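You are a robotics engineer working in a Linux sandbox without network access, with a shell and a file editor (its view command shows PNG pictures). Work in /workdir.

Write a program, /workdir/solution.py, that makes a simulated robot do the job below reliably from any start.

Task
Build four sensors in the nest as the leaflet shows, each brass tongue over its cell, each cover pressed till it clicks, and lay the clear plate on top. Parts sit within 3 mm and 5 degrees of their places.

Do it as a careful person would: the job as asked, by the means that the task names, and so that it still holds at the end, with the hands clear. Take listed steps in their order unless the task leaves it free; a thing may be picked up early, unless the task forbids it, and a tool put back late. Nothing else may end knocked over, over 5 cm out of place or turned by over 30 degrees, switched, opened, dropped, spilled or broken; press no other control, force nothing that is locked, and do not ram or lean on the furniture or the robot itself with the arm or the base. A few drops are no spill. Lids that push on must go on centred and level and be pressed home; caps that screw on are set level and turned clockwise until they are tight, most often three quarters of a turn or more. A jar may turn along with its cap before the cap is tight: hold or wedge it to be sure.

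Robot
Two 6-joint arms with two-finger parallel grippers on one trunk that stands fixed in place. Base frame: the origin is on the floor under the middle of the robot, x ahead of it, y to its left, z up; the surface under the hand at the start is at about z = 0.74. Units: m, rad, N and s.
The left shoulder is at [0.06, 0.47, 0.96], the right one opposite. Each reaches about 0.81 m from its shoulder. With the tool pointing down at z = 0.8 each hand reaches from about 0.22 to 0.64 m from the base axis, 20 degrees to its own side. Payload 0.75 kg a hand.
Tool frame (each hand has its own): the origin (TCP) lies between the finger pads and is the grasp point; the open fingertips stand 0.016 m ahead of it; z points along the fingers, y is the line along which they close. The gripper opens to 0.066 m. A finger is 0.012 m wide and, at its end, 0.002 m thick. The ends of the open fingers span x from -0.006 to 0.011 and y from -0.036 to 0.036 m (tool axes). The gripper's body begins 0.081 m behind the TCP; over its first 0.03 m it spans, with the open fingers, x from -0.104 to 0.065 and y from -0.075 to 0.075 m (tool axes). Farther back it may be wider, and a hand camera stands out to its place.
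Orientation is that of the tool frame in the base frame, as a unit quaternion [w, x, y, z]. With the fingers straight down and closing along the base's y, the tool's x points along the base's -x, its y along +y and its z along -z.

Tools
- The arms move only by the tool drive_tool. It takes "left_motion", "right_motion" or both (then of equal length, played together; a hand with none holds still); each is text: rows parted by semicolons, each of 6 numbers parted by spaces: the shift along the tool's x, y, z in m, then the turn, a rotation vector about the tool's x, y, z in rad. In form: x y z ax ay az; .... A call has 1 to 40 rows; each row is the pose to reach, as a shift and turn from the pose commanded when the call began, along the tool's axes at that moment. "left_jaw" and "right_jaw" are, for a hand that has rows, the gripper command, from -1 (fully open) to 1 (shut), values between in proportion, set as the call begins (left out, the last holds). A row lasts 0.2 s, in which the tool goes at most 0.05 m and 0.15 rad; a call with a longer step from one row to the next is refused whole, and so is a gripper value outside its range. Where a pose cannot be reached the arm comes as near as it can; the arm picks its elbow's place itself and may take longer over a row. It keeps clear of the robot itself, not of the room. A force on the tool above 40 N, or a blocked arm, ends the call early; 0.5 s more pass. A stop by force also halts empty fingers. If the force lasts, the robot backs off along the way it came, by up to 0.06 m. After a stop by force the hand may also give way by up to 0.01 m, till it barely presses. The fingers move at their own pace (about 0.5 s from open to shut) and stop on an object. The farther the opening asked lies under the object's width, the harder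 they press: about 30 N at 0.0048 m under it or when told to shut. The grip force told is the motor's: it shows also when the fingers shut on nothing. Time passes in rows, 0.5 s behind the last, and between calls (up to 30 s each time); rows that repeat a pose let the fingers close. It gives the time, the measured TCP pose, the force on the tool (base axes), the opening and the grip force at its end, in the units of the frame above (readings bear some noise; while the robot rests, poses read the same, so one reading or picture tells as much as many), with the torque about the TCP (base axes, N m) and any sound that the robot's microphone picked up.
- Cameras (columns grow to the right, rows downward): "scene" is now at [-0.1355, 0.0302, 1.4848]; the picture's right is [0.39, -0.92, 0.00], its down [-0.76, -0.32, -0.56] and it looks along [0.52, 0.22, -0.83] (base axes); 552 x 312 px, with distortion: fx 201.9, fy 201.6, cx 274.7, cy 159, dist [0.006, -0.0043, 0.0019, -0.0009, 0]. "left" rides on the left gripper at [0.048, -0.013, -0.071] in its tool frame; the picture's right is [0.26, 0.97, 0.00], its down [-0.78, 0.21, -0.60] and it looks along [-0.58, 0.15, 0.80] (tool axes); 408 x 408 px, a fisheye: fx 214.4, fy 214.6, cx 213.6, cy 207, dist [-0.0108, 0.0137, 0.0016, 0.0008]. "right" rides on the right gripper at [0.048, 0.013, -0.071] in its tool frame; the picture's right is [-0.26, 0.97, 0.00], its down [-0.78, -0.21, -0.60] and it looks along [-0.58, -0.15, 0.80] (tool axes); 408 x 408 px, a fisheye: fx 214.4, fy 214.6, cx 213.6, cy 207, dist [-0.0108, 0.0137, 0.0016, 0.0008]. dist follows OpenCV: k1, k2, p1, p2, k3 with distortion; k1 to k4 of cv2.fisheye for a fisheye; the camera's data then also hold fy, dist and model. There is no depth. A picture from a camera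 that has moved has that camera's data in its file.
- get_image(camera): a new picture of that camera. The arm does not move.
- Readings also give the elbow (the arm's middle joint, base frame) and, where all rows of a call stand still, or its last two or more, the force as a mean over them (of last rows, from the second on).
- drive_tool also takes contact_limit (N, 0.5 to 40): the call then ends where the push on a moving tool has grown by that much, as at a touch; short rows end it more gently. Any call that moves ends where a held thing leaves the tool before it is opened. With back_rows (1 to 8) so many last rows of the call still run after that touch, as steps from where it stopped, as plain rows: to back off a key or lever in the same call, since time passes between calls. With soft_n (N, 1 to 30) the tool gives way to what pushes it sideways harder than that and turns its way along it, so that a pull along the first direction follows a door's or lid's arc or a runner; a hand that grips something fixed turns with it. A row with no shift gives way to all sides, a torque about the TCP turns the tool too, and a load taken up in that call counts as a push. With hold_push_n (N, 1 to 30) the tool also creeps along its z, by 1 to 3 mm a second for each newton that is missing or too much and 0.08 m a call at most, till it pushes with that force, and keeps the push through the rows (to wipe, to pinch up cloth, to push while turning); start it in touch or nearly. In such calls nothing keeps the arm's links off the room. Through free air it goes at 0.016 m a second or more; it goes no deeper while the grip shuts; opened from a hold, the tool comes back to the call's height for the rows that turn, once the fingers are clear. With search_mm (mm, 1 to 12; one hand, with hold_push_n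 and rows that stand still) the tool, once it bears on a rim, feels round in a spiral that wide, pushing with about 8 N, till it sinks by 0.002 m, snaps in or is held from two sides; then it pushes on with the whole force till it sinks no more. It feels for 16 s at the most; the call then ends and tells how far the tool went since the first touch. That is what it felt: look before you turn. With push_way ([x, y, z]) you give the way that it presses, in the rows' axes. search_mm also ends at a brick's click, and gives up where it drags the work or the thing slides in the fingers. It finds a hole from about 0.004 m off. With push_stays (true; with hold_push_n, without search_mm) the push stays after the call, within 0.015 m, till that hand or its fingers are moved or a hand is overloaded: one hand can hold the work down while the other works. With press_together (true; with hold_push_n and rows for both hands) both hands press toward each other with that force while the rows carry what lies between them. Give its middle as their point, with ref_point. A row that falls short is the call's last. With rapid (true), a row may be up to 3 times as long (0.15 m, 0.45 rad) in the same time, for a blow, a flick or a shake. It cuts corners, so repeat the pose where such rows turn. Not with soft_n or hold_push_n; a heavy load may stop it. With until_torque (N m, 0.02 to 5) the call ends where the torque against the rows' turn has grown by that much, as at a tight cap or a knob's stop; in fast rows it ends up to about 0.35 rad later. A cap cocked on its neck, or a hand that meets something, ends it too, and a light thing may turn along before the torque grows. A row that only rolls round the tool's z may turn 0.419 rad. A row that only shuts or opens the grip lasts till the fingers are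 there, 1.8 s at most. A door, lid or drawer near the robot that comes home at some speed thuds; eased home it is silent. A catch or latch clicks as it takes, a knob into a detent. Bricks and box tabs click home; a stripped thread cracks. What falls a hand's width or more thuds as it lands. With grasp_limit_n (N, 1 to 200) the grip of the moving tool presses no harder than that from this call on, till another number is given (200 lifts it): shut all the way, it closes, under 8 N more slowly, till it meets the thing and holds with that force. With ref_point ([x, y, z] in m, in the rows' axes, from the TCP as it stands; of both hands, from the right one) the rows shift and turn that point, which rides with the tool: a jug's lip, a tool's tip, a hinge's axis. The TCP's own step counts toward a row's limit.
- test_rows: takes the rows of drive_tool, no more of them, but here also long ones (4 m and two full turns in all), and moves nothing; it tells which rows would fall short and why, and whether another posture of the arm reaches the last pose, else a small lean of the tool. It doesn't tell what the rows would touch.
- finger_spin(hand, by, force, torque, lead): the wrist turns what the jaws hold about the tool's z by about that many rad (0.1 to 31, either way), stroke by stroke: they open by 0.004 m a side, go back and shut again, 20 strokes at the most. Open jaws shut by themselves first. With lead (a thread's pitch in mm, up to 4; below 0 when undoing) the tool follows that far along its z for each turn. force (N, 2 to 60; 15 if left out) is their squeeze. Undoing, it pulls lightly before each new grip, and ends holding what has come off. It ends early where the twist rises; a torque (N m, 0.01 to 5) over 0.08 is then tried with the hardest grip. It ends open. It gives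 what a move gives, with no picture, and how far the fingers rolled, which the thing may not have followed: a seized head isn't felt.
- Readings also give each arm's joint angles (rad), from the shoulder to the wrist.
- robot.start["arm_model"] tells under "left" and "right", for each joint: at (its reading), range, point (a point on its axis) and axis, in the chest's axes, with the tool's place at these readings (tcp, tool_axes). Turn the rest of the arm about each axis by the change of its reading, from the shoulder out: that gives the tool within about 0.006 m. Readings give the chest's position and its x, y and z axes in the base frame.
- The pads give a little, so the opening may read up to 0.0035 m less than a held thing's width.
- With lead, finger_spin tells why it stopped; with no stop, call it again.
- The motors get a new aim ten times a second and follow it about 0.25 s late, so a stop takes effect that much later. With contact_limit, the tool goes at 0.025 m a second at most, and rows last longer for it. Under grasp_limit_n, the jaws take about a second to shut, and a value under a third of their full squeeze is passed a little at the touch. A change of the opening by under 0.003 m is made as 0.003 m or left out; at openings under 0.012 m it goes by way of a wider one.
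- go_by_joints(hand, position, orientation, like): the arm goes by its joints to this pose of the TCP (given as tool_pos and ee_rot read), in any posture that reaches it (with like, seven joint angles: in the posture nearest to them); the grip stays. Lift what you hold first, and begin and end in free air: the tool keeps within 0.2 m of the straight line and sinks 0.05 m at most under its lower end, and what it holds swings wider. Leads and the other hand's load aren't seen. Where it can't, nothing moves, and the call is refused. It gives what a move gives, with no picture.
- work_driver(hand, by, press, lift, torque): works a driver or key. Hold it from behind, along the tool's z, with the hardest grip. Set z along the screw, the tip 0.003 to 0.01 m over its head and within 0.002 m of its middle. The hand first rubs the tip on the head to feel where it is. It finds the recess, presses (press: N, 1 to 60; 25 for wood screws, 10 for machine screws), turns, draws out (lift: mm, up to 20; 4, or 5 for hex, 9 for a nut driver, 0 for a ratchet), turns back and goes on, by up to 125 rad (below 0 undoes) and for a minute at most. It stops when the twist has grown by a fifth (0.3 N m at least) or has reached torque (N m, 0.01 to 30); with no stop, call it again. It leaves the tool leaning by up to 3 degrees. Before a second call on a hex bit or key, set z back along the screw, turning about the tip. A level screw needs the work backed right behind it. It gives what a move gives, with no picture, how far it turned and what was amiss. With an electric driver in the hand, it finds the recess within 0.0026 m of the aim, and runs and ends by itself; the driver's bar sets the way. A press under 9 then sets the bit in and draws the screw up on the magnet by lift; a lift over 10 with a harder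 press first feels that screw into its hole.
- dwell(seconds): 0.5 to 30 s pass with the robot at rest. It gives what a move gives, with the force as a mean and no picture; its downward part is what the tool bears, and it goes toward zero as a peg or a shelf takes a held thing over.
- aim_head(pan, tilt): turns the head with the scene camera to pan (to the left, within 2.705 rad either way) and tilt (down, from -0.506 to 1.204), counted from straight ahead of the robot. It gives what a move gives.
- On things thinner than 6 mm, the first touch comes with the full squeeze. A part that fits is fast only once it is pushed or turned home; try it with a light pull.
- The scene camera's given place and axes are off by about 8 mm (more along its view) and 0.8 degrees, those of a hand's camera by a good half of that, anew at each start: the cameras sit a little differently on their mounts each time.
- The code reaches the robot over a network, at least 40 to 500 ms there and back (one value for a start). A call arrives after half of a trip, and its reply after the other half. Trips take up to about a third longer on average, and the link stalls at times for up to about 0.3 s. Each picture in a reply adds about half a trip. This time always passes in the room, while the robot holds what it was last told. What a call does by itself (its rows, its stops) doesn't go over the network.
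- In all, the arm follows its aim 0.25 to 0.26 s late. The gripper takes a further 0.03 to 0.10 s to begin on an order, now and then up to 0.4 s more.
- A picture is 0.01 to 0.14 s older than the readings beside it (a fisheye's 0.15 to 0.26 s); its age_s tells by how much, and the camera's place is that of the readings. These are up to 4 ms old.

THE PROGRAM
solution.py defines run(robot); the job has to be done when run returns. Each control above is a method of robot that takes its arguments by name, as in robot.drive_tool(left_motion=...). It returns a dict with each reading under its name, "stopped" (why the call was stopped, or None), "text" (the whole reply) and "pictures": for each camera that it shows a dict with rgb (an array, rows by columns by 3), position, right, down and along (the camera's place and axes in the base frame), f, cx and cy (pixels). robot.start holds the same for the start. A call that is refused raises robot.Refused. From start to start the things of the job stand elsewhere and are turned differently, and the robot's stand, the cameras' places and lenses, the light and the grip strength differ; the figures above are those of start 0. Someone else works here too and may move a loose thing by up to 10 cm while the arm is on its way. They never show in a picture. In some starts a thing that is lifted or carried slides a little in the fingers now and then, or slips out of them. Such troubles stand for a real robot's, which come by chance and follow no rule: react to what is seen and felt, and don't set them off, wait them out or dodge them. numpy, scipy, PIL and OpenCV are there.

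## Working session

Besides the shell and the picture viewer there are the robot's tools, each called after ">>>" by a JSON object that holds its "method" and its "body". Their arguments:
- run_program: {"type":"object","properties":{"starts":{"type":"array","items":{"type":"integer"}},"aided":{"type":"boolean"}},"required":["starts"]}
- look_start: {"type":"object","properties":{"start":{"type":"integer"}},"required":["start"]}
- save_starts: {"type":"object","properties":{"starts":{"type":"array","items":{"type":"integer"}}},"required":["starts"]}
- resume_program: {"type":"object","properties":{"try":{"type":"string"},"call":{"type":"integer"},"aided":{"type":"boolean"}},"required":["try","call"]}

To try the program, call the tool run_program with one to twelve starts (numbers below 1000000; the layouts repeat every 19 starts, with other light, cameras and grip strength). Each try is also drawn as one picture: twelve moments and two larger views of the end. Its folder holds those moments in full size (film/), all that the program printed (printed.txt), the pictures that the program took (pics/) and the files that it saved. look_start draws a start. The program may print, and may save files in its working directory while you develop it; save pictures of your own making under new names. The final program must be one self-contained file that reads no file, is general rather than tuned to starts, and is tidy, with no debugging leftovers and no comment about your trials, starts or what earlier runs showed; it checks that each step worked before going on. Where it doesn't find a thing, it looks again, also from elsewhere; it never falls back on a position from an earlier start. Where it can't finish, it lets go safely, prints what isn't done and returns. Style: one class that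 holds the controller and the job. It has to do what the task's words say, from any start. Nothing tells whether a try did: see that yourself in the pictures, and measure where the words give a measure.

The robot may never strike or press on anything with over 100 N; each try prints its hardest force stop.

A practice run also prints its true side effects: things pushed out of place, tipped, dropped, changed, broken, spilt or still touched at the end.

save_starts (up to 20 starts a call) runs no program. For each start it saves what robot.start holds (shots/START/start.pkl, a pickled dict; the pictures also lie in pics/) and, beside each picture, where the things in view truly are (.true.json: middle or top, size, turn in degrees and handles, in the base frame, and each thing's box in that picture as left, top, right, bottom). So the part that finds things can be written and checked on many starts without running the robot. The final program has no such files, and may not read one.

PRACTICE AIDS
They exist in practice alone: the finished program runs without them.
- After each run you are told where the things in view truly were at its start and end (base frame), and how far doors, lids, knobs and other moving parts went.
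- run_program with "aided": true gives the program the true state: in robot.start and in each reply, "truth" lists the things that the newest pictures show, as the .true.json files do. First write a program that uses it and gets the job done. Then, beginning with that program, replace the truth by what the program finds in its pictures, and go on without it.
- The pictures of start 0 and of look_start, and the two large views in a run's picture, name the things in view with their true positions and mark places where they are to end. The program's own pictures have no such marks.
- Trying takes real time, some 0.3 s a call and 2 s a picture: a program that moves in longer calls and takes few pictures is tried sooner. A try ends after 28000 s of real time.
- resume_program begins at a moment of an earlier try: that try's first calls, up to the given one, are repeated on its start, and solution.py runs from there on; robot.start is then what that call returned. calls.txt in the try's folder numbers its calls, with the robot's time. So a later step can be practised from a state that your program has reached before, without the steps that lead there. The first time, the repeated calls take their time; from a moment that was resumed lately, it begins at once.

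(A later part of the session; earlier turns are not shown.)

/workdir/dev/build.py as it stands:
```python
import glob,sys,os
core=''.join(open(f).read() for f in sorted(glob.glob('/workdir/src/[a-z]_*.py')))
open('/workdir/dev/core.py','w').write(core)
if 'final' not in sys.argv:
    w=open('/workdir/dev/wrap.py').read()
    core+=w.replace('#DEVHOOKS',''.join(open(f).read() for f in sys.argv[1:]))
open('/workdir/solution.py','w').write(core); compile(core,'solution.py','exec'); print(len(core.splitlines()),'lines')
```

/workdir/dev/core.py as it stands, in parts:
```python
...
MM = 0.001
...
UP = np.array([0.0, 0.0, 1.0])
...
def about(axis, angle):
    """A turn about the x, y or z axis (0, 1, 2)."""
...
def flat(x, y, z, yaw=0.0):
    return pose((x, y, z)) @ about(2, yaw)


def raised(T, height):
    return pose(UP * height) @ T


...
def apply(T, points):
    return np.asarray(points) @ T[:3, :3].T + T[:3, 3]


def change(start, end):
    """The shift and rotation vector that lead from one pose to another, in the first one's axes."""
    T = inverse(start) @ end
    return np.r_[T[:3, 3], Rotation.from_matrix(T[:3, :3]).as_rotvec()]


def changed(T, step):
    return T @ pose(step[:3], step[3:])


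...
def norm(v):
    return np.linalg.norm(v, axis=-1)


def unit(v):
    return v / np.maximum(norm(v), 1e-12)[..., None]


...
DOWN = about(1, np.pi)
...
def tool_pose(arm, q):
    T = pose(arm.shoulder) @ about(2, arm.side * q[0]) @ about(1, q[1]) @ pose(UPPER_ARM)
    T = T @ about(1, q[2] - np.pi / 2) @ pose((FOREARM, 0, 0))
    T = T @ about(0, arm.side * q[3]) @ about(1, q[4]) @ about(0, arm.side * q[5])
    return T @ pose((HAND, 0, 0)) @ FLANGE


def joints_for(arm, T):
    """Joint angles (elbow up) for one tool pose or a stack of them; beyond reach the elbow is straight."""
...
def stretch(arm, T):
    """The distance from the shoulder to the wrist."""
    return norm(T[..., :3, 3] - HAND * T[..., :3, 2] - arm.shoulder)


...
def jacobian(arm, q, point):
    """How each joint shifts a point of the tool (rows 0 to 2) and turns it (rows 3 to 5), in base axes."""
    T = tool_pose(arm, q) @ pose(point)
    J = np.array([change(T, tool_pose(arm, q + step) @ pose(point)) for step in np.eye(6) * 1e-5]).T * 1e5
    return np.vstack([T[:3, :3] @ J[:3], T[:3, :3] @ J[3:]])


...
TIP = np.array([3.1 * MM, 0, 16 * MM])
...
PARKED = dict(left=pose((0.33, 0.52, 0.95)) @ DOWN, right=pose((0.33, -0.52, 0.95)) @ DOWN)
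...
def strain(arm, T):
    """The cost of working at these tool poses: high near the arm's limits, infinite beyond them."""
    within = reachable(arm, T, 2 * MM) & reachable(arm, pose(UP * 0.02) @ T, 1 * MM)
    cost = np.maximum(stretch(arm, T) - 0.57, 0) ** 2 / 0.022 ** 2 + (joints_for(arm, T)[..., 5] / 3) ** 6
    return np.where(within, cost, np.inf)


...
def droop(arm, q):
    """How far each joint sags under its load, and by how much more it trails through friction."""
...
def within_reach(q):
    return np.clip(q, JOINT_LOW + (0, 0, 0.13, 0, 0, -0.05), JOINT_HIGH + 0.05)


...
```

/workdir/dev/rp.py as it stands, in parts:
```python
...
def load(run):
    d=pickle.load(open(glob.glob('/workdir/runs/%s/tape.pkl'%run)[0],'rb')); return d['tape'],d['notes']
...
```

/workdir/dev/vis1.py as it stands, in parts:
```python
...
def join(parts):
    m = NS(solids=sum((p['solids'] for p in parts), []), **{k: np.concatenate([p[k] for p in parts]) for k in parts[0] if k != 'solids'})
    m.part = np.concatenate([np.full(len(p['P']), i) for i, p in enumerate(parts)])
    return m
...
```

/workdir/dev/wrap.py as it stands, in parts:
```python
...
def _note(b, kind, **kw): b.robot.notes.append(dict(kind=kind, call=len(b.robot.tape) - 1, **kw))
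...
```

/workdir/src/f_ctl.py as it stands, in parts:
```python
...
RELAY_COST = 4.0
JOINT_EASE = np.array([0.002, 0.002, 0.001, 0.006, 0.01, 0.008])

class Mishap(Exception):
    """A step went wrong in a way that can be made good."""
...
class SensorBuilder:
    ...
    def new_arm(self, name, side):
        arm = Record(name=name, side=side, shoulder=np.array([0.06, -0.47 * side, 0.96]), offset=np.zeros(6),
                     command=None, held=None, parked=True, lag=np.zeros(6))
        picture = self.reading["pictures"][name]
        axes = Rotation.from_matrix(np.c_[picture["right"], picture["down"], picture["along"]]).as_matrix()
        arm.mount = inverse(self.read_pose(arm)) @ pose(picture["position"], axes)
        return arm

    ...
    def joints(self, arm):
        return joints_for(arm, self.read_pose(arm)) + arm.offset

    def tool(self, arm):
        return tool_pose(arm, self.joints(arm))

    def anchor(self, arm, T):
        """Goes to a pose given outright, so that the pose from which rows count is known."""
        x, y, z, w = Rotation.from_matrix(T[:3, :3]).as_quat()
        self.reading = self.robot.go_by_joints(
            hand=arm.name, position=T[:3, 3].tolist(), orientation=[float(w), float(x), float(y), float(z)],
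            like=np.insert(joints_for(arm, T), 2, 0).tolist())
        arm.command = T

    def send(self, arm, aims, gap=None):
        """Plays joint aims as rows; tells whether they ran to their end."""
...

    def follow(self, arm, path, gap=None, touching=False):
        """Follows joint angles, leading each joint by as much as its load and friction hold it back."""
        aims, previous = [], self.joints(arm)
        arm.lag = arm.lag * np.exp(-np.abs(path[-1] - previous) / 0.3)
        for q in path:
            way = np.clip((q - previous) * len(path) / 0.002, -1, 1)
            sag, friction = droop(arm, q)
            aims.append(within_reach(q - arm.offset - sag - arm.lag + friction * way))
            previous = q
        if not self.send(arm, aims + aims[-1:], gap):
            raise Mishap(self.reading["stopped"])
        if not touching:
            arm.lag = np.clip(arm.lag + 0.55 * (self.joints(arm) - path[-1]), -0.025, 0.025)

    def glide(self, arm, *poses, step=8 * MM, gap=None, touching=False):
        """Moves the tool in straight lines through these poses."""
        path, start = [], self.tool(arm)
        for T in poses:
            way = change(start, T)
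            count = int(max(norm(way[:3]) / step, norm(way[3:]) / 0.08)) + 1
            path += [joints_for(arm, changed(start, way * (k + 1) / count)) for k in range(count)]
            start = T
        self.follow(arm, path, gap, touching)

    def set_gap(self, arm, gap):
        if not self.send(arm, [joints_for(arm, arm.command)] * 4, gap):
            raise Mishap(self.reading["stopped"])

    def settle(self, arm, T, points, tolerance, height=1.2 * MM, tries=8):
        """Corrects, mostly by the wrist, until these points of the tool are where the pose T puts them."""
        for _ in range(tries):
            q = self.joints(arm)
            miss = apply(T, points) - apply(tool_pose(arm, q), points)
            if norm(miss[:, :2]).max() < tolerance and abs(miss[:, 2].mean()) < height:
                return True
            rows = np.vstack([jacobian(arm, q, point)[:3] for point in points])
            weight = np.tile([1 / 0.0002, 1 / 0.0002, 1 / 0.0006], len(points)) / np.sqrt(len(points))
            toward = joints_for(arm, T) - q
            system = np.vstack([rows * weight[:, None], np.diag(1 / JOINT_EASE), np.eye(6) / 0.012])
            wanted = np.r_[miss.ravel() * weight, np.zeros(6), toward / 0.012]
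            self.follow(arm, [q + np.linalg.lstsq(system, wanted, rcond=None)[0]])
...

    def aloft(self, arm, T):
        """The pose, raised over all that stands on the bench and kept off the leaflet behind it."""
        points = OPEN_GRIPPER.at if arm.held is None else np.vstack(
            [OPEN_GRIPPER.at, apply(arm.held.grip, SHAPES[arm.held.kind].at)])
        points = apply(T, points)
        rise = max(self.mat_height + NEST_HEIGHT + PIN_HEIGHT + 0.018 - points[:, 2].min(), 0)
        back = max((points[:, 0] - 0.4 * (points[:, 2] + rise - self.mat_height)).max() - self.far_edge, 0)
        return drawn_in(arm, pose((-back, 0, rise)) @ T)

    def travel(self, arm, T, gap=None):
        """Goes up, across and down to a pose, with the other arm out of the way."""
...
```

```bash
cd /workdir; python3 - <<'EOF'
s=open('src/f_ctl.py').read()
a=s.index('    def follow(self'); b=s.index('    def aloft(self')
s=s[:a]+'''    def follow(self, arm, path, gap=None, touching=False):
        """Follows joint angles, leading each joint by as much as its load and friction hold it back."""
        aims, start = [], self.joints(arm)
        arm.goal = np.where(np.abs(start - arm.goal) > JOINT_SCATTER, start, arm.goal)
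        arm.lag = arm.lag * np.exp(-np.abs(path[-1] - start) / 0.3)
        for q in path:
            arm.way, arm.goal = np.clip(arm.way + (q - arm.goal) / 0.0007, -1, 1), q
            sag, friction = droop(arm, q)
            aims.append(within_reach(q - arm.offset - sag - arm.lag + friction * arm.way))
        if not self.send(arm, aims + aims[-1:], gap):
            raise Mishap(self.reading["stopped"])
        if not touching:
            end = self.joints(arm)
            waiting = ((end - arm.goal) * arm.way > 0) & ((end - start) * arm.way < 0.001)
            arm.lag = np.clip(arm.lag + LAG_GAIN * (end - arm.goal) * ~waiting, -0.025, 0.025)

    def glide(self, arm, *poses, step=8 * MM, gap=None, touching=False):
        """Moves the tool in straight lines through these poses."""
        path, start = [], tool_pose(arm, arm.goal)
        for T in poses:
            way = change(start, T)
            count = int(max(norm(way[:3]) / step, norm(way[3:]) / 0.08)) + 1
            path += [joints_for(arm, changed(start, way * (k + 1) / count)) for k in range(count)]
            start = T
        self.follow(arm, path, gap, touching)

    def set_gap(self, arm, gap):
        if not self.send(arm, [joints_for(arm, arm.command)] * 4, gap):
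            raise Mishap(self.reading["stopped"])

    def creep(self, arm, T, points, touching=False):
        """A short, slow move that brings these points of the tool to their places, sparing the sticky waist."""
        q = joints_for(arm, T)
        stray = self.joints(arm)[0] - q[0]
        if abs(stray) < JOINT_SCATTER[0]:
            rows = np.vstack([jacobian(arm, q, point)[:2] for point in points])
            wrist = np.linalg.solve(rows[:, 3:].T @ rows[:, 3:] + np.eye(3) * 1e-5, -rows[:, 3:].T @ rows[:, 0] * stray)
            q = q + np.r_[stray, 0, 0, wrist]
            arm.goal[0], arm.way[0], arm.lag[0] = q[0], 0, 0
        distance = norm(tool_pose(arm, arm.goal)[:3, 3] - T[:3, 3])
        count = int(np.clip(distance / (0.6 * MM), 2, 12))
        self.follow(arm, [arm.goal + (q - arm.goal) * (k + 1) / count for k in range(count)], touching=touching)

    def home_in(self, arm, T, points, tolerance):
        """Comes down to a pose in ever shorter steps, until these points of the tool are in line."""
        outward = unit((T[:3, 3] - arm.shoulder) * (1, 1, 0))
        for _ in range(8):
            miss = apply(self.tool(arm), points) - apply(T, points)
            above = miss[:, 2].mean()
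            sideways, lengthways = np.abs(miss @ np.cross(UP, outward)).max(), np.abs(miss @ outward).max()
            if abs(above) < 1.2 * MM and sideways < tolerance and lengthways < tolerance + 0.6 * MM:
                return True
            self.creep(arm, raised(T, max(0.6 * above - 1.5 * MM, 0)), points)
        return False

'''+s[b:]
s=s.replace("JOINT_EASE = np.array([0.002, 0.002, 0.001, 0.006, 0.01, 0.008])","JOINT_SCATTER = np.array([0.005, 0.007, 0.014, 0.006, 0.016, 0.008])\nLAG_GAIN = np.array([0.5, 0.6, 0.35, 0.6, 0.35, 0.6])")
s=s.replace("command=None, held=None, parked=True, lag=np.zeros(6))","command=None, goal=None, way=np.zeros(6), lag=np.zeros(6), held=None, parked=True)")
s=s.replace("        arm.command = T\n","        arm.command, arm.goal = T, self.joints(arm)\n")
open('src/f_ctl.py','w').write(s)
EOF
cat > dev/x_descent.py <<'EOF'
    def run(s):
        rng = np.random.default_rng(1); data = []
        for arm in s.arms: s.anchor(arm, PARKED[arm.name])
        arm = s.arms[0]; ends = np.array([[-.03, 0, .016], [.042, 0, .016]])
        for pk in range(16):
            while True:
                x, y, lean, twist = rng.uniform((.36, -.08, -.1, -2), (.56, .35, .7, 2))
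                out = np.arctan2(y - .47, x - .06); T = flat(x, y, 0.85, out) @ about(2, twist) @ about(1, -lean) @ DOWN
                if strain(arm, raised(T, .01)) < 3 and strain(arm, raised(T, -.01)) < 3 and (pk % 2 or stretch(arm, T) > .55): break
            s.travel(arm, raised(T, .018), 0.0 if pk % 4 < 2 else .04)
            for rep in range(4):
                n = len(s.robot.tape); ok = s.home_in(arm, raised(T, .002), ends, .0004); n = len(s.robot.tape) - n; q0 = s.joints(arm)
                s.creep(arm, raised(T, -.001), ends, True)
                data.append(dict(pk=pk, rep=rep, ok=ok, n=n, T=T, q0=q0, q=s.joints(arm)))
                s.glide(arm, raised(T, .008), step=.003)
        _note(s, 'descent', data=data)
EOF
python3 dev/build.py dev/x_descent.py
```

```text
1467 lines
```

>>> {"method": "run_program", "body": {"starts": [0,5], "aided": true}}

```text
start 0: the program ran to its end; ended at 835 s after 498 calls; force stops 0; side effects: none; picture: runs/011_start0/film.png
truly, at the start (base frame, m): sensor nest middle [0.457, 0.038, 0.779], turned -88.0 degrees; sensor shell middle [0.347, 0.238, 0.763], turned -92.0 degrees; button cell middle [0.437, -0.138, 0.761], turned -88.0 degrees; radio module middle [0.394, -0.13, 0.755], turned 93.0 degrees; sensor shell middle [0.322, 0.389, 0.763], turned 139.0 degrees; button cell middle [0.439, -0.196, 0.761], turned -88.0 degrees; radio module middle [0.298, 0.075, 0.755], turned -21.0 degrees; sensor shell middle [0.452, 0.243, 0.763], turned -86.0 degrees; button cell middle [0.44, -0.254, 0.761], turned -88.0 degrees; radio module middle [0.334, -0.077, 0.755], turned 4.0 degrees; sensor shell middle [0.447, 0.388, 0.763], turned 90.0 degrees; button cell middle [0.442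, -0.312, 0.761], turned -88.0 degrees; radio module middle [0.461, -0.352, 0.755], turned -172.0 degrees; weight plate middle [0.56, 0.31, 0.776], turned -88.0 degrees; snap cover middle [0.513, -0.134, 0.757], turned -48.0 degrees; snap cover middle [0.516, -0.276, 0.757], turned -88.0 degrees
truly, at the end (base frame, m): sensor nest middle [0.457, 0.038, 0.779], turned -88.0 degrees; sensor shell middle [0.347, 0.238, 0.763], turned -92.0 degrees; button cell middle [0.437, -0.138, 0.761], turned -88.0 degrees; radio module middle [0.394, -0.13, 0.755], turned 93.0 degrees; sensor shell middle [0.322, 0.389, 0.763], turned 139.0 degrees; button cell middle [0.439, -0.196, 0.761], turned -88.0 degrees; radio module middle [0.298, 0.075, 0.755], turned -21.0 degrees; sensor shell middle [0.452, 0.243, 0.763], turned -86.0 degrees; button cell middle [0.44, -0.254, 0.761], turned -88.0 degrees; radio module middle [0.334, -0.077, 0.755], turned 4.0 degrees; sensor shell middle [0.447, 0.388, 0.763], turned 90.0 degrees; button cell middle [0.442, -0.312, 0.761], turned -88.0 degrees; radio module middle [0.461, -0.352, 0.755], turned -172.0 degrees; weight plate middle [0.56, 0.31, 0.776], turned -88.0 degrees; snap cover middle [0.513, -0.134, 0.757], turned -48.0 degrees; snap cover middle [0.516, -0.276, 0.757], turned -88.0 degrees
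real 259 s cpu 5

start 5: the program ran to its end; ended at 924 s after 524 calls; force stops 0; side effects: none; picture: runs/011_start5/film.png
truly, at the start (base frame, m): sensor nest middle [0.458, 0.002, 0.779], turned -88.0 degrees; sensor shell middle [0.346, 0.201, 0.763], turned -92.0 degrees; button cell middle [0.441, -0.174, 0.761], turned -88.0 degrees; radio module middle [0.315, -0.336, 0.755], turned 8.0 degrees; sensor shell middle [0.34, 0.322, 0.763], turned 39.0 degrees; button cell middle [0.443, -0.232, 0.761], turned -88.0 degrees; radio module middle [0.578, -0.162, 0.755], turned -129.0 degrees; sensor shell middle [0.45, 0.207, 0.763], turned -86.0 degrees; button cell middle [0.445, -0.29, 0.761], turned -88.0 degrees; radio module middle [0.394, -0.338, 0.755], turned -164.0 degrees; sensor shell middle [0.457, 0.338, 0.763], turned -177.0 degrees; button cell middle [0.448, -0.348, 0.761], turned -88.0 degrees; radio module middle [0.309, -0.224, 0.755], turned 105.0 degrees; weight plate middle [0.557, 0.276, 0.776], turned -88.0 degrees; snap cover middle [0.319, -0.031, 0.757], turned -122.0 degrees; snap cover middle [0.521, -0.311, 0.757], turned -88.0 degrees
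truly, at the end (base frame, m): sensor nest middle [0.458, 0.002, 0.779], turned -88.0 degrees; sensor shell middle [0.346, 0.201, 0.763], turned -92.0 degrees; button cell middle [0.441, -0.174, 0.761], turned -88.0 degrees; radio module middle [0.315, -0.336, 0.755], turned 8.0 degrees; sensor shell middle [0.34, 0.322, 0.763], turned 39.0 degrees; button cell middle [0.443, -0.232, 0.761], turned -88.0 degrees; radio module middle [0.578, -0.162, 0.755], turned -129.0 degrees; sensor shell middle [0.45, 0.207, 0.763], turned -86.0 degrees; button cell middle [0.445, -0.29, 0.761], turned -88.0 degrees; radio module middle [0.394, -0.338, 0.755], turned -164.0 degrees; sensor shell middle [0.457, 0.338, 0.763], turned -177.0 degrees; button cell middle [0.448, -0.348, 0.761], turned -88.0 degrees; radio module middle [0.309, -0.224, 0.755], turned 105.0 degrees; weight plate middle [0.557, 0.276, 0.776], turned -88.0 degrees; snap cover middle [0.319, -0.031, 0.757], turned -122.0 degrees; snap cover middle [0.521, -0.311, 0.757], turned -88.0 degrees
real 298 s cpu 5
```

```bash
cd /workdir/dev; cat > v7.py <<'EOF'
from rp import *
f=lambda v:' '.join('%5.1f'%x for x in v)
arm=Record(side=-1,shoulder=np.array([.06,.47,.96]),offset=np.zeros(6)); ends = np.array([[-.03, 0, .016], [.042, 0, .016]])
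A=[]
for run in sys.argv[1:]:
    D=[n for n in load(run)[1] if n['kind']=='descent'][0]['data']
    for d in D:
        T=d['T']; R=about(2,np.arctan2(*(T[:3,3]-arm.shoulder)[1::-1]))[:3,:3]
        d['e']=[(apply(tool_pose(arm,d[k]),ends)-apply(T,ends))@R*1e3 for k in ('q0','q')]; A.append(d)
    if run==sys.argv[1]:
      for pk in range(16):
        X=[d for d in D if d['pk']==pk]
        print(pk,X[0]['q'].round(1),[d['n'] for d in X],'rad',f([d['e'][1][:,0].mean() for d in X]),'tan',f([d['e'][1][:,1].mean() for d in X]),'z',f([d['e'][1][:,2].mean() for d in X]))
for k in (0,1):
    E=np.array([d['e'][k] for d in A]); print('mean',f(E.mean((0,1))),'sd',E.std((0,1)).round(2),'within .7: %.2f'%(np.abs(E[...,:2]).max((1,2))<.7).mean(),'within 1: %.2f'%(np.abs(E[...,:2]).max((1,2))<1).mean())
print('ok',np.mean([d['ok'] for d in A]),'n first',np.mean([d['n'] for d in A if d['rep']==0]),'n retry',np.mean([d['n'] for d in A if d['rep']]))
for c in (0,1): print('closed' if not c else 'open',np.array([d['e'][1] for d in A if (d['pk']%4>=2)==c]).std((0,1)).round(2))
EOF
python3 v7.py 011_start0 011_start5
```

```text
0 [ 0.9  1.   0.7 -0.1  0.9  0.2] [8, 8, 2, 4] rad   0.4  -0.2  -0.2   0.4 tan  -0.2  -0.0   0.3   0.2 z  -2.6  -0.7  -0.7  -0.6
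1 [ 0.5  0.3  1.9  0.   0.8 -0.2] [8, 2, 3, 2] rad   0.2  -0.6  -0.2   0.4 tan   0.5  -0.1   0.0   0.2 z  -1.1  -1.1  -0.9  -1.9
2 [ 0.6  1.   0.7  0.5  1.3 -1.4] [8, 8, 8, 8] rad  -0.2  -0.8  -0.9   0.1 tan   0.2  -0.1  -0.4   0.4 z  -1.3  -2.3  -3.7  -0.8
3 [ 0.7  0.8  1.1  0.5  1.2 -1.6] [8, 2, 8, 3] rad  -0.2  -0.7  -0.9   0.5 tan  -0.4   0.3  -0.7   0.5 z  -1.8  -0.7  -0.1  -0.4
4 [ 0.8  0.8  1.  -0.   1.3 -1.2] [2, 8, 8, 8] rad   1.2  -1.4   0.6   0.6 tan  -0.0   0.0   0.3  -0.1 z  -0.5  -2.3  -3.4  -0.9
5 [ 0.9  0.7  1.2 -0.1  1.1  0.3] [3, 8, 3, 2] rad  -0.6  -0.5  -0.2   0.1 tan   0.1  -0.6   1.2  -0.5 z  -1.2  -1.4  -1.8  -0.8
6 [ 0.7  1.   0.7 -0.1  1.5  1.7] [8, 1, 4, 8] rad   0.7  -0.2   0.4  -0.9 tan  -0.1  -0.0   0.8   0.2 z  -3.3  -1.9  -1.2  -2.1
7 [ 0.7  0.6  1.6  0.9  0.9 -1.8] [3, 8, 4, 8] rad   0.4  -1.4   0.5  -0.3 tan  -0.0  -0.1   1.1  -1.0 z  -0.4  -0.5  -0.2  -0.1
8 [ 1.   0.8  1.  -0.   1.3  0.2] [3, 1, 8, 4] rad  -0.4  -0.2   1.4  -0.7 tan  -0.4   0.2  -0.2   0.5 z  -1.3  -1.8   0.8  -4.0
9 [ 0.6  0.4  2.  -0.9  1.   2.1] [8, 5, 8, 3] rad  -2.0  -0.7  -0.5  -0.7 tan   0.6   0.2  -0.4   0.5 z  -0.9  -1.2  -1.2  -2.1
10 [ 0.8  0.9  0.9  0.1  1.4 -1.7] [3, 8, 3, 1] rad  -0.1   0.9  -0.5  -0.3 tan  -0.4   0.4  -0.2  -0.8 z  -0.3  -1.3  -0.3  -0.5
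11 [ 0.4  0.8  1.   0.4  1.5 -2.1] [4, 8, 8, 8] rad   0.6  -1.4   0.4  -1.7 tan   0.0  -0.4  -1.1  -0.8 z   0.4  -0.8  -0.4  -0.9
12 [ 1.   1.   0.7  0.   1.4 -0.4] [8, 8, 8, 4] rad  -1.6  -2.7  -1.3  -1.7 tan   0.9   0.0   0.3   0.8 z  -6.1  -8.6  -5.8  -2.9
13 [ 0.3  0.5  1.7  0.2  1.1 -2.1] [4, 8, 2, 2] rad   0.3  -0.1   0.7   0.2 tan   0.4   0.0   0.6  -0.3 z  -1.7  -2.0  -1.0  -0.6
14 [ 0.5  0.9  0.9 -0.   1.4 -1.5] [3, 6, 6, 2] rad  -0.0  -0.6  -1.2  -0.0 tan  -0.0  -0.2   0.1  -0.2 z  -0.5  -1.5  -1.3  -1.0
15 [ 1.   1.   0.8 -0.2  1.1  0.6] [8, 8, 8, 8] rad  -0.5   0.1   0.5  -0.2 tan  -0.4  -0.4  -0.1  -0.1 z  -1.0  -1.5  -1.6  -0.5
mean  -0.4  -0.0   1.5 sd [1.03 0.42 2.99] within .7: 0.45 within 1: 0.67
mean  -0.3   0.0  -1.6 sd [0.86 0.51 1.79] within .7: 0.48 within 1: 0.69
ok 0.4765625 n first 5.6875 n retry 5.697916666666667
closed [0.92 0.46 1.77]
open [0.8  0.53 1.8 ]
```

```bash
cd /workdir/dev; cat > v8.py <<'EOF'
from rp import *
f=lambda v:' '.join('%5.1f'%x for x in v)
arm=Record(side=-1,shoulder=np.array([.06,.47,.96]),offset=np.zeros(6))
tape,notes=load(sys.argv[1]); D=[n for n in notes if n['kind']=='descent'][0]['data']
M=[n for n in notes if n['kind']=='move']
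for pk in map(int,sys.argv[2:]):
    T=[d for d in D if d['pk']==pk][0]['T']; R=about(2,np.arctan2(*(T[:3,3]-arm.shoulder)[1::-1]))[:3,:3]; k=0
    for n in M:
        G=tool_pose(arm,n['goal'])
        if norm(G[:3,3]-T[:3,3])<.03 and k<24:
            k+=1; e=(apply(tool_pose(arm,n['q']),TIP)-apply(T,TIP))@R
            print(n['call'],'%2d'%n['n'],'h%5.1f'%((G[2,3]-T[2,3])*1e3),'want',f((n['goal']-n['q0'])*1e3),'| got',f((n['q']-n['q0'])*1e3),'| cmd-q',f((n['cmd']-n['q'])*1e3),'| e',f(e*1e3))
    print()
EOF
python3 v8.py 011_start0 12 11
```

```text
370 18 h 18.0 want 621.0 172.3 -414.0 -332.2   0.4 1708.2 | got 621.0 169.8 -411.0 -330.0   8.1 1711.3 | cmd-q   3.2  -7.6 -20.9  -5.5  -5.3   1.9 | e  -2.0  -1.1  18.5
371 12 h 10.4 want   0.4   4.5  18.5  -4.9 -31.1  -2.4 | got   0.4   7.2  24.8  -5.6 -30.0   0.0 | cmd-q  -0.4 -11.3 -11.1  -3.9  -5.2   0.7 | e  -2.0  -0.1   6.8
372 11 h  3.4 want  -0.4   0.2  11.4  -0.4 -21.7  -2.4 | got  -0.4   7.7  11.7  -2.6 -26.9  -0.7 | cmd-q   0.4 -17.7  -7.2  -1.9   0.8   1.4 | e   0.1   0.7  -1.1
373  2 h  2.0 want   0.0  -6.8   3.0   3.5   1.1  -2.4 | got   0.0  -6.3   0.6   6.9   1.1   0.9 | cmd-q  -0.0 -38.4  -4.5  -2.7  -2.5  -5.0 | e   0.5  -0.7   2.5
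374  2 h  2.0 want   0.4  -0.5   2.5  -3.5   0.0  -3.3 | got   0.4   0.7  -1.8  -1.9   1.7   0.6 | cmd-q  -0.4 -39.4  -1.8  -3.0  -4.2  -5.4 | e   0.5  -0.6   2.6
375  2 h  2.0 want  -0.5  -1.2   4.2  -2.7  -1.7  -3.4 | got  -0.5  -4.6   8.5   1.3  -6.4  -0.8 | cmd-q   0.5 -35.4  -8.8  -8.7   1.6  -0.1 | e   0.4  -0.5   2.8
376  2 h  2.0 want  -0.2   3.5  -4.3  -2.5   4.7  -3.3 | got  -0.2   1.4  -2.8   0.0   1.4  -0.2 | cmd-q   0.2 -34.7  -7.5  -5.6   1.9  -5.5 | e   0.6  -0.4   2.8
377  2 h  2.0 want   0.1   2.0  -1.5  -2.0   3.4  -3.4 | got   0.1   1.1  -6.6  -0.9  14.5  -6.8 | cmd-q  -0.1 -35.8  -0.9  -4.1 -12.5  -2.9 | e  -1.1  -0.3   4.0
378  2 h  2.0 want   0.3   0.9   5.1  -1.3 -11.1   3.5 | got   0.3  -0.8  -5.6  -1.4   2.6   0.5 | cmd-q  -0.3 -35.0   6.5  -3.6 -19.0  -0.4 | e  -0.2  -0.1   6.2
379  4 h -1.0 want   0.0   3.4  17.5  -0.6 -22.2   3.1 | got  -0.1  -4.1  49.2  -4.3 -45.6  -0.6 | cmd-q   0.1  -5.8 -32.2  -1.8  13.9   1.5 | e  -1.6   0.9  -6.1
380  4 h  8.0 want  -0.2   3.1 -53.1   6.5  49.3   3.0 | got  -0.2 -11.4 -42.2   0.9  32.0  -0.8 | cmd-q  -4.7 -30.1 -25.9   2.8  12.8  -2.8 | e   2.9   0.9  13.5
381  2 h  7.3 want  -0.6  14.8  -9.3   3.8  15.3   4.6 | got  -0.6  18.4  -5.7   2.3  18.2   3.4 | cmd-q   0.6  -8.5  -8.3  -1.9  -4.1   0.6 | e  -1.9   0.7   4.0
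382  8 h  2.0 want   0.5  -1.2   9.5   3.2 -18.4   0.1 | got   0.5  10.2   1.6   1.3  -8.1   0.1 | cmd-q  -0.5 -18.4   3.1   2.4 -13.6  -5.9 | e  -1.8   0.1  -2.5
383  2 h  2.0 want  -0.6 -11.4   7.8   0.5 -10.3   0.6 | got  -0.6 -13.5   2.7   1.0 -10.7  -2.0 | cmd-q   0.6 -42.9   3.2  -2.7  -6.4   1.5 | e   1.5   0.3   4.9
384  2 h  2.2 want  -0.1   2.0   4.6   1.2   1.0   1.7 | got  -0.1  -0.8   0.8   0.0  -0.0  -0.1 | cmd-q   0.1 -41.0  -1.5   2.6  -3.8  -4.0 | e   1.5   0.3   5.1
385  2 h  2.3 want  -0.4   2.7   3.6   1.4   1.4   1.7 | got  -0.4  -1.6   1.9   1.3   3.5   0.8 | cmd-q   0.4 -39.4  -5.2   2.2  -5.9  -4.9 | e   0.5   0.3   5.4
386  2 h  2.5 want   0.7   4.2   1.2   1.2  -1.6   0.4 | got   0.7   0.6 -12.5  -0.7   9.9  -0.3 | cmd-q  -0.7 -37.6   2.4   4.1 -14.8  -5.2 | e   1.1   0.0   8.8
387  3 h  4.6 want  -0.2   2.6   8.9   0.0  -5.7   1.7 | got  -0.2   2.1  -9.7  -0.1   7.7   1.2 | cmd-q   0.2 -40.7  10.1  -0.6 -20.5   2.3 | e   1.5   0.2  10.5
388  2 h  5.6 want  -0.1   0.0  16.1   0.8 -10.4   0.3 | got  -0.1  -2.2  13.9   5.0 -15.6   0.6 | cmd-q   0.1 -38.9   1.0  -3.1  -6.1  -0.0 | e   1.9  -0.8   7.7
389 10 h -1.0 want   0.0   5.6  17.6  -3.9 -13.5  -1.0 | got  -0.5  10.2  33.8  -2.6 -21.8  -2.7 | cmd-q   0.5 -13.2  -5.8  -1.6  -4.8  -2.5 | e  -2.7   0.0  -8.7
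390  3 h  8.0 want   0.2  -9.0 -37.7  -2.0  34.1   2.6 | got   0.2 -12.0 -16.0  -1.4  24.2  -0.5 | cmd-q   1.7 -37.0 -26.9  -2.7   2.0   5.8 | e  -2.6   0.2   3.1
391 10 h  2.0 want   0.0   5.7  -7.1   1.0  -7.5   2.0 | got   0.0   7.4   5.6   2.4 -18.2   5.3 | cmd-q  -0.0  -8.5 -11.5  -0.8   2.5  -6.9 | e  -0.9  -0.3  -2.8
392  2 h  2.0 want   0.4  -1.7 -12.7  -1.5  10.7  -3.2 | got   0.4   4.8  -9.4  -1.8  11.5   0.8 | cmd-q  -0.4 -14.3  -6.6  -0.3  -5.3  -9.2 | e  -1.8  -0.2  -2.9
393  2 h  2.0 want  -0.6  -6.5  -3.3  -0.8  -0.8  -3.5 | got  -0.6  -4.7   8.4  -1.7  -3.0  -4.8 | cmd-q   0.6 -13.5 -15.0  -2.9  -2.6  -2.1 | e  -2.6   0.5  -2.7

333  5 h 18.0 want -436.3 -58.0 123.3 214.4  90.8 -366.3 | got -436.3 -54.0 110.5 212.5  96.3 -361.0 | cmd-q  -1.5 -39.8   6.3   8.6  -2.0 -10.0 | e   1.7   1.9  19.3
334 12 h 11.3 want  -0.0   3.8  22.4   8.6 -20.6 -14.1 | got  -0.0   1.2  26.4   9.7 -22.0 -20.6 | cmd-q   0.0  -6.8  -6.0   6.6  -0.9  -1.3 | e  -0.4  -0.3  11.7
335  8 h  6.8 want   0.8   8.0   1.6  -0.8  -8.9   2.6 | got   0.8  11.3   1.0  -1.1  -2.9   2.8 | cmd-q  -0.8 -11.2  -2.7   7.4  -7.8  -4.0 | e  -1.5  -0.6   5.4
336  7 h  2.9 want  -0.8   1.2   5.1  -1.3 -14.8  -2.4 | got  -0.8  -0.1   5.5   0.9 -16.3  -2.9 | cmd-q   0.8  -8.6  -3.5   1.0  -2.3  -3.4 | e   0.5   0.0   3.5
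337  2 h  2.5 want   0.2   1.9   0.2  -0.2   0.7  -0.9 | got   0.2   0.7   0.1   0.1  -0.8  -0.1 | cmd-q  -0.2  -7.9  -3.2   5.6  -1.8  -4.4 | e   0.5  -0.1   3.1
338  5 h -0.6 want   0.0   5.0   3.4  -0.4  -5.2  -3.0 | got   0.5   4.8  -0.0  -1.6  -3.4  -1.3 | cmd-q  -0.5  -8.2   0.3   6.6  -5.1  -5.8 | e   0.6   0.0   0.4
339  3 h  8.0 want  -0.4 -10.7  -7.1  -5.4  16.9   8.5 | got  -0.4 -10.7  -4.4  -3.0  14.1   6.1 | cmd-q   6.1 -37.1 -19.9  -0.5   3.6   8.2 | e  -0.0   0.6   7.4
340  7 h  4.1 want   0.5   5.1   2.5   3.3  -5.6  -3.7 | got   0.5   3.8   5.4  -0.8 -10.6  -1.0 | cmd-q  -0.5  -7.1  -7.0   8.7   2.9  -5.5 | e   0.2   0.7   3.6
341  3 h  2.3 want  -0.4   3.4  -0.9   3.1   0.9  -3.6 | got  -0.4   0.7   3.0   1.2  -4.6  -2.8 | cmd-q   0.4  -4.9  -8.9   6.1   5.1  -5.2 | e   0.3   0.7   2.4
342  2 h  2.4 want   0.5   2.7  -3.8   3.1   5.8  -1.3 | got   0.5   0.3   0.7  -1.4   0.2   0.7 | cmd-q  -0.5  -3.6 -10.9  11.5   7.8  -6.8 | e  -0.0   0.7   2.0
343  2 h  2.3 want  -0.2   2.4  -4.5   3.1   5.3  -1.3 | got  -0.2   4.0   0.4   5.1   3.1  -7.1 | cmd-q   0.2  -6.1 -11.2   3.8   3.6   4.3 | e  -1.0  -0.4   0.3
344  2 h  2.3 want  -0.1  -1.5  -4.9  -1.6   2.3   5.6 | got  -0.1   0.1   0.5  -0.2   2.3   0.2 | cmd-q   0.1  -7.1 -11.6   4.5   1.7   2.4 | e  -1.6  -0.4   0.2
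345  2 h  2.3 want  -0.5  -1.6  -5.4  -1.1   0.1   5.2 | got  -0.5   1.4  -1.9   1.2   2.1  -0.2 | cmd-q   0.5  -8.6  -9.6   3.4  -0.2   1.7 | e  -1.6  -0.5   0.1
346  2 h  2.4 want  -0.0  -3.1  -3.4  -1.2  -1.8   4.9 | got  -0.0   1.1  -1.8   0.1   3.4   1.4 | cmd-q   0.0 -11.6  -7.8   6.3  -3.3  -2.4 | e  -2.0  -0.6   0.1
347  2 h  2.4 want   1.2  -4.2  -1.7  -1.2  -5.2   3.5 | got   1.2  -1.9   3.8  -1.6  -0.9   0.3 | cmd-q  -1.2 -12.2 -11.5   8.0  -4.2  -2.8 | e  -2.7  -0.9   0.0
348  5 h -0.8 want   0.0   1.4  -2.1  -2.4 -11.6   2.2 | got  -0.7   1.5  -0.8   0.3  -6.0  -1.9 | cmd-q   0.7 -10.0  -9.2   1.1  -8.2  -1.8 | e  -1.4  -0.4  -0.8
349  3 h  8.0 want  -0.6 -11.0 -11.8  -6.3  13.8  12.9 | got  -0.6 -12.1 -15.8  -1.2  15.1  15.6 | cmd-q   6.4 -37.5 -17.7  -1.3   0.2   1.3 | e   1.2   0.4  10.0
350  4 h  5.8 want   0.5   4.3   7.3   1.2  -5.9  -7.8 | got   0.5   4.6   9.1  -1.7  -7.4 -11.3 | cmd-q  -0.5  -9.5  -8.0   7.8  -1.5  -4.0 | e  -0.3   0.3   4.9
351  5 h  2.6 want   0.0   3.4   1.8   2.0  -5.6   1.5 | got   0.0   2.4   0.5   0.2  -3.2   0.8 | cmd-q  -0.0  -8.4  -5.6   5.8  -4.8  -4.7 | e  -0.1   0.4   3.4
352  2 h  2.4 want   0.0   1.3   1.5   1.9  -2.9   0.5 | got   0.0   2.0  -0.8   0.0  -1.2  -0.4 | cmd-q  -0.0  -9.5  -4.0   5.8  -5.0  -4.5 | e   0.1   0.4   2.5
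353  2 h  2.4 want   0.0  -0.8   2.3   1.8  -1.8   0.9 | got   0.0   0.2   0.2   0.0  -0.4  -0.2 | cmd-q   0.0 -10.2  -3.4   5.5  -5.2  -4.1 | e   0.1   0.4   2.3
354  2 h  2.4 want  -0.2  -1.0   2.1   1.7  -1.3   1.1 | got  -0.2   0.1   0.6  -0.0  -0.5  -0.4 | cmd-q   0.2 -10.3  -3.2   5.6  -5.1  -3.7 | e   0.1   0.5   2.1
355  2 h  2.4 want   0.0  -1.1   1.5   2.2  -0.7   1.3 | got   0.0   1.0   0.9   0.1  -1.8  -0.7 | cmd-q   0.0 -11.3  -3.6   7.1  -3.2  -3.5 | e   0.1   0.5   1.3
356  2 h  2.4 want  -0.1  -2.1   0.6   2.1   1.1   1.9 | got  -0.1  -0.3   1.3   0.0  -0.9  -0.4 | cmd-q   0.1 -11.0  -4.7   8.4  -1.9  -3.0 | e  -0.1   0.5   1.1
```

```bash
cd /workdir/dev; cat > v9.py <<'EOF'
from rp import *
f=lambda v:' '.join('%6.2f'%x for x in v)
arm=Record(side=-1,shoulder=np.array([.06,.47,.96]),offset=np.zeros(6))
tape,notes=load('011_start0')
M=[n for n in notes if n['kind']=='move']
for lo,hi in ((371,398),(334,360)):
  X=[];Y=[]
  for n in M:
    if lo<=n['call']<=hi:
        r=tape[n['call']][2]; tau=jacobian(arm,n['q'],(0,0,0)).T@np.r_[r['left_ft_force'],r['left_wrist_torque']]
        X.append((n['cmd']-n['q'])*1e3); Y.append(tau)
        if lo==371: print(n['call'],'%.1f'%r['clock'],n['n'],'cmd-q',f(X[-1]),'| tau',f(tau))
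  X=np.array(X);Y=np.array(Y)
  for j in range(6):
    p=np.polyfit(X[:,j],Y[:,j],1); print('  j%d slope %.1f zero at %.1f resid %.3f of %.3f'%(j+1,p[0]*1e3,-p[1]/p[0],(Y[:,j]-np.polyval(p,X[:,j])).std(),Y[:,j].std()))
print(tape[380][2]['text'])
EOF
python3 v9.py
```

```text
371 629.5 12 cmd-q  -0.40 -11.34 -11.09  -3.88  -5.25   0.69 | tau  -0.12   2.02   3.96   0.00   3.55   0.03
372 632.6 11 cmd-q   0.43 -17.70  -7.18  -1.93   0.81   1.45 | tau   0.31  -1.66  -2.73   0.21  -2.24   0.07
373 633.7 2 cmd-q  -0.02 -38.40  -4.50  -2.70  -2.51  -5.01 | tau   0.17  -1.58  -4.68   0.06  -4.65   0.09
374 634.9 2 cmd-q  -0.41 -39.37  -1.84  -2.97  -4.23  -5.43 | tau   0.36  -1.55  -4.09   0.22  -3.96   0.06
375 636.1 2 cmd-q   0.50 -35.42  -8.83  -8.65   1.57  -0.08 | tau   0.57  -0.95  -3.79   0.28  -3.94   0.07
376 637.3 2 cmd-q   0.21 -34.74  -7.49  -5.63   1.90  -5.50 | tau   0.46  -1.93  -4.62   0.30  -4.35   0.10
377 638.5 2 cmd-q  -0.09 -35.82  -0.89  -4.09 -12.54  -2.87 | tau   0.15   1.23   1.16   0.16   0.65   0.12
378 639.7 2 cmd-q  -0.25 -34.98   6.50  -3.63 -18.95  -0.37 | tau   0.18   2.57   3.18   0.10   2.27   0.07
379 641.3 4 cmd-q   0.13  -5.81 -32.24  -1.85  13.86   1.47 | tau   0.08  -2.41  -3.15   0.16  -2.21   0.07
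380 642.9 4 cmd-q  -4.66 -30.13 -25.92   2.83  12.85  -2.80 | tau   0.85   0.45  -1.90   0.30  -2.62   0.10
381 644.1 2 cmd-q   0.58  -8.52  -8.33  -1.93  -4.05   0.62 | tau   0.39   0.16   1.61   0.07   1.86  -0.07
382 646.5 8 cmd-q  -0.48 -18.45   3.11   2.45 -13.64  -5.88 | tau   0.20  -0.13   0.82  -0.01   1.13   0.05
383 647.7 2 cmd-q   0.61 -42.93   3.16  -2.71  -6.44   1.45 | tau  -0.10  -0.72  -3.35  -0.05  -3.61   0.04
384 648.9 2 cmd-q   0.09 -40.99  -1.54   2.56  -3.77  -4.01 | tau   0.39  -1.22  -4.18   0.14  -4.32   0.02
385 650.1 2 cmd-q   0.41 -39.45  -5.24   2.22  -5.91  -4.90 | tau   0.05   2.38   1.21   0.01  -0.02   0.03
386 651.3 2 cmd-q  -0.68 -37.60   2.38   4.13 -14.84  -5.18 | tau  -0.32   3.22   3.15  -0.11   1.85   0.04
387 652.7 3 cmd-q   0.24 -40.65  10.12  -0.59 -20.53   2.34 | tau  -0.26   3.24   3.35  -0.07   2.08   0.06
388 653.9 2 cmd-q   0.10 -38.95   0.99  -3.06  -6.14  -0.03 | tau   0.11  -0.57  -2.73   0.08  -2.97   0.08
389 656.7 10 cmd-q   0.49 -13.16  -5.75  -1.62  -4.81  -2.45 | tau  -0.29  -0.90  -0.04  -0.06   0.48   0.05
390 658.0 3 cmd-q   1.70 -36.96 -26.86  -2.72   2.01   5.77 | tau   0.35   3.35   1.99   0.04   0.30   0.05
391 660.9 10 cmd-q  -0.05  -8.52 -11.51  -0.85   2.45  -6.95 | tau   0.67  -2.28  -2.13   0.19  -1.11   0.01
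392 662.0 2 cmd-q  -0.42 -14.33  -6.58  -0.32  -5.25  -9.23 | tau   0.08   0.30   1.36  -0.01   1.42   0.03
393 663.2 2 cmd-q   0.57 -13.50 -14.98  -2.92  -2.58  -2.10 | tau   0.04   3.25   4.98   0.12   3.94   0.13
394 664.4 2 cmd-q  -0.24 -16.88  -4.92   3.10 -12.34  -7.99 | tau   0.09   2.57   4.75   0.08   4.15   0.09
395 665.6 2 cmd-q  -0.32 -19.47  -5.80  -1.05 -10.71  -5.27 | tau  -0.32   0.81   1.76  -0.16   1.68   0.05
396 666.8 2 cmd-q   0.08 -19.88  -4.18  -2.07  -7.32  -1.75 | tau  -0.06   0.26   0.95   0.02   1.03   0.01
397 668.0 2 cmd-q   0.00 -19.85  -3.69  -1.30  -6.76  -2.13 | tau  -0.45   0.78   1.25  -0.09   1.05   0.05
398 669.2 2 cmd-q   0.44 -19.87  -5.28  -0.73  -2.51  -0.38 | tau   0.10  -1.54  -2.73   0.10  -2.31   0.02
  j1 slope -93.1 zero at 1.4 resid 0.293 of 0.308
  j2 slope -23.8 zero at -12.5 resid 1.816 of 1.839
  j3 slope 37.0 zero at -1.9 resid 2.994 of 3.014
  j4 slope -14.9 zero at 3.6 resid 0.115 of 0.122
  j5 slope -183.5 zero at -7.0 resid 2.279 of 2.688
  j6 slope -0.8 zero at 66.0 resid 0.040 of 0.040
  j1 slope -12.7 zero at 11.4 resid 0.400 of 0.401
  j2 slope -129.0 zero at -15.7 resid 0.749 of 1.436
  j3 slope -134.3 zero at -6.3 resid 1.185 of 1.352
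  j4 slope 27.9 zero at 4.4 resid 0.203 of 0.222
  j5 slope -91.2 zero at 3.2 resid 0.750 of 0.832
  j6 slope -17.6 zero at -0.3 resid 0.046 of 0.082
clock: 642.9
left_tool_pos: [0.3659, -0.0466, 0.8635]
left_ee_rot: [0.039, 0.637, 0.769, -0.024]
left_ft_force: [5.2, -11.9, -3.0]
left_wrist_torque: [-0.08, -0.08, 0.1]
left_finger_gap: 0.0
left_gripper_force: 23.7
left_joint angles: [1.03, 0.986, 0.0, 0.63, 0.021, 1.438, -0.358]
left_elbow: [0.2058, 0.227, 1.076]
right_tool_pos: [0.3271, -0.5194, 0.9454]
right_ee_rot: [-0.009, -0.001, 1.0, 0.002]
right_ft_force: [0.4, 0.6, 0.3]
right_wrist_torque: [-0.01, 0.0, -0.01]
right_finger_gap: 0.0659
right_gripper_force: 0.2
right_joint angles: [-0.183, -0.192, 0.0, 2.178, 0.0, 1.176, -0.185]
right_elbow: [0.0609, -0.4701, 1.2659]
left joints allow a turn about the tool's z of: [2.618, -3.316]
chest position: [-0.0002, -0.0001, 0.96]
chest axes: [[1.0, 0.0, 0.0], [0.0, 1.0, 0.0], [0.0, 0.0, 1.0]]
head pan, tilt: [0.4, 0.976]
```

```bash
cd /workdir; cat > dev/x_descent2.py <<'EOF'
    def run(s):
        rng = np.random.default_rng(1); data = []
        for arm in s.arms: s.anchor(arm, PARKED[arm.name])
        arm = s.arms[0]
        for pk, q in enumerate(([1, .95, .7, 0, 1.45, -.4], [.6, .7, 1.4, .5, 1.2, -1.6])):
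            T = tool_pose(arm, np.array(q)); T[2, 3] = .85
            s.travel(arm, raised(T, .018), 0.0)
            def aims(h0, h1, n, way):
                out = []
                for k in range(n):
                    q = joints_for(arm, raised(T, h0 + (h1 - h0) * (k + 1) / n)); sag, fr = droop(arm, q)
                    out.append(q - sag + fr * np.array([0, 1, 1, 0, -1, 0]) * way)
                return out
            for rep in range(8):
                for n in (2, 6, 18):
                    s.send(arm, aims(0, .012, 3, -1) + aims(.012, .009, 2, 1))
                    for h in (.006, .003, 0):
                        s.send(arm, aims(h + .003, h, n, 1))
                        data.append(dict(pk=pk, rep=rep, n=n, h=h, T=T, q=s.joints(arm), cmd=joints_for(arm, arm.command)))
        _note(s, 'descent', data=data)
EOF
python3 dev/build.py dev/x_descent2.py; cat > dev/v10.py <<'EOF'
from rp import *
f=lambda v:' '.join('%5.1f'%x for x in v)
arm=Record(side=-1,shoulder=np.array([.06,.47,.96]),offset=np.zeros(6))
D=[n for n in load(sys.argv[1])[1] if n['kind']=='descent'][0]['data']
for pk in (0,1):
  for n in (2,6,18):
    for h in (.006,.003,0):
        X=[d for d in D if (d['pk'],d['n'],d['h'])==(pk,n,h)]; T=raised(X[0]['T'],h); R=about(2,np.arctan2(*(T[:3,3]-arm.shoulder)[1::-1]))[:3,:3]
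        E=np.array([(apply(tool_pose(arm,d['q']),TIP)-apply(T,TIP))@R*1e3 for d in X]); L=np.array([(d['cmd']-d['q'])*1e3 for d in X])
        print(pk,n,h,'mean',f(E.mean(0)),'sd',f(E.std(0)),'| lag',f(L.mean(0)),'sd',f(L.std(0)))
EOF
```

```text
1471 lines
```

>>> {"method": "run_program", "body": {"starts": [0], "aided": true}}

```text
start 0: the program ran to its end; ended at 429 s after 196 calls; force stops 0; side effects: none; picture: runs/012_start0/film.png
truly, at the start (base frame, m): sensor nest middle [0.457, 0.038, 0.779], turned -88.0 degrees; sensor shell middle [0.347, 0.238, 0.763], turned -92.0 degrees; button cell middle [0.437, -0.138, 0.761], turned -88.0 degrees; radio module middle [0.394, -0.13, 0.755], turned 93.0 degrees; sensor shell middle [0.322, 0.389, 0.763], turned 139.0 degrees; button cell middle [0.439, -0.196, 0.761], turned -88.0 degrees; radio module middle [0.298, 0.075, 0.755], turned -21.0 degrees; sensor shell middle [0.452, 0.243, 0.763], turned -86.0 degrees; button cell middle [0.44, -0.254, 0.761], turned -88.0 degrees; radio module middle [0.334, -0.077, 0.755], turned 4.0 degrees; sensor shell middle [0.447, 0.388, 0.763], turned 90.0 degrees; button cell middle [0.442, -0.312, 0.761], turned -88.0 degrees; radio module middle [0.461, -0.352, 0.755], turned -172.0 degrees; weight plate middle [0.56, 0.31, 0.776], turned -88.0 degrees; snap cover middle [0.513, -0.134, 0.757], turned -48.0 degrees; snap cover middle [0.516, -0.276, 0.757], turned -88.0 degrees
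truly, at the end (base frame, m): sensor nest middle [0.457, 0.038, 0.779], turned -88.0 degrees; sensor shell middle [0.347, 0.238, 0.763], turned -92.0 degrees; button cell middle [0.437, -0.138, 0.761], turned -88.0 degrees; radio module middle [0.394, -0.13, 0.755], turned 93.0 degrees; sensor shell middle [0.322, 0.389, 0.763], turned 139.0 degrees; button cell middle [0.439, -0.196, 0.761], turned -88.0 degrees; radio module middle [0.298, 0.075, 0.755], turned -21.0 degrees; sensor shell middle [0.452, 0.243, 0.763], turned -86.0 degrees; button cell middle [0.44, -0.254, 0.761], turned -88.0 degrees; radio module middle [0.334, -0.077, 0.755], turned 4.0 degrees; sensor shell middle [0.447, 0.388, 0.763], turned 90.0 degrees; button cell middle [0.442, -0.312, 0.761], turned -88.0 degrees; radio module middle [0.461, -0.352, 0.755], turned -172.0 degrees; weight plate middle [0.56, 0.31, 0.776], turned -88.0 degrees; snap cover middle [0.513, -0.134, 0.757], turned -48.0 degrees; snap cover middle [0.516, -0.276, 0.757], turned -88.0 degrees
real 117 s cpu 2
```

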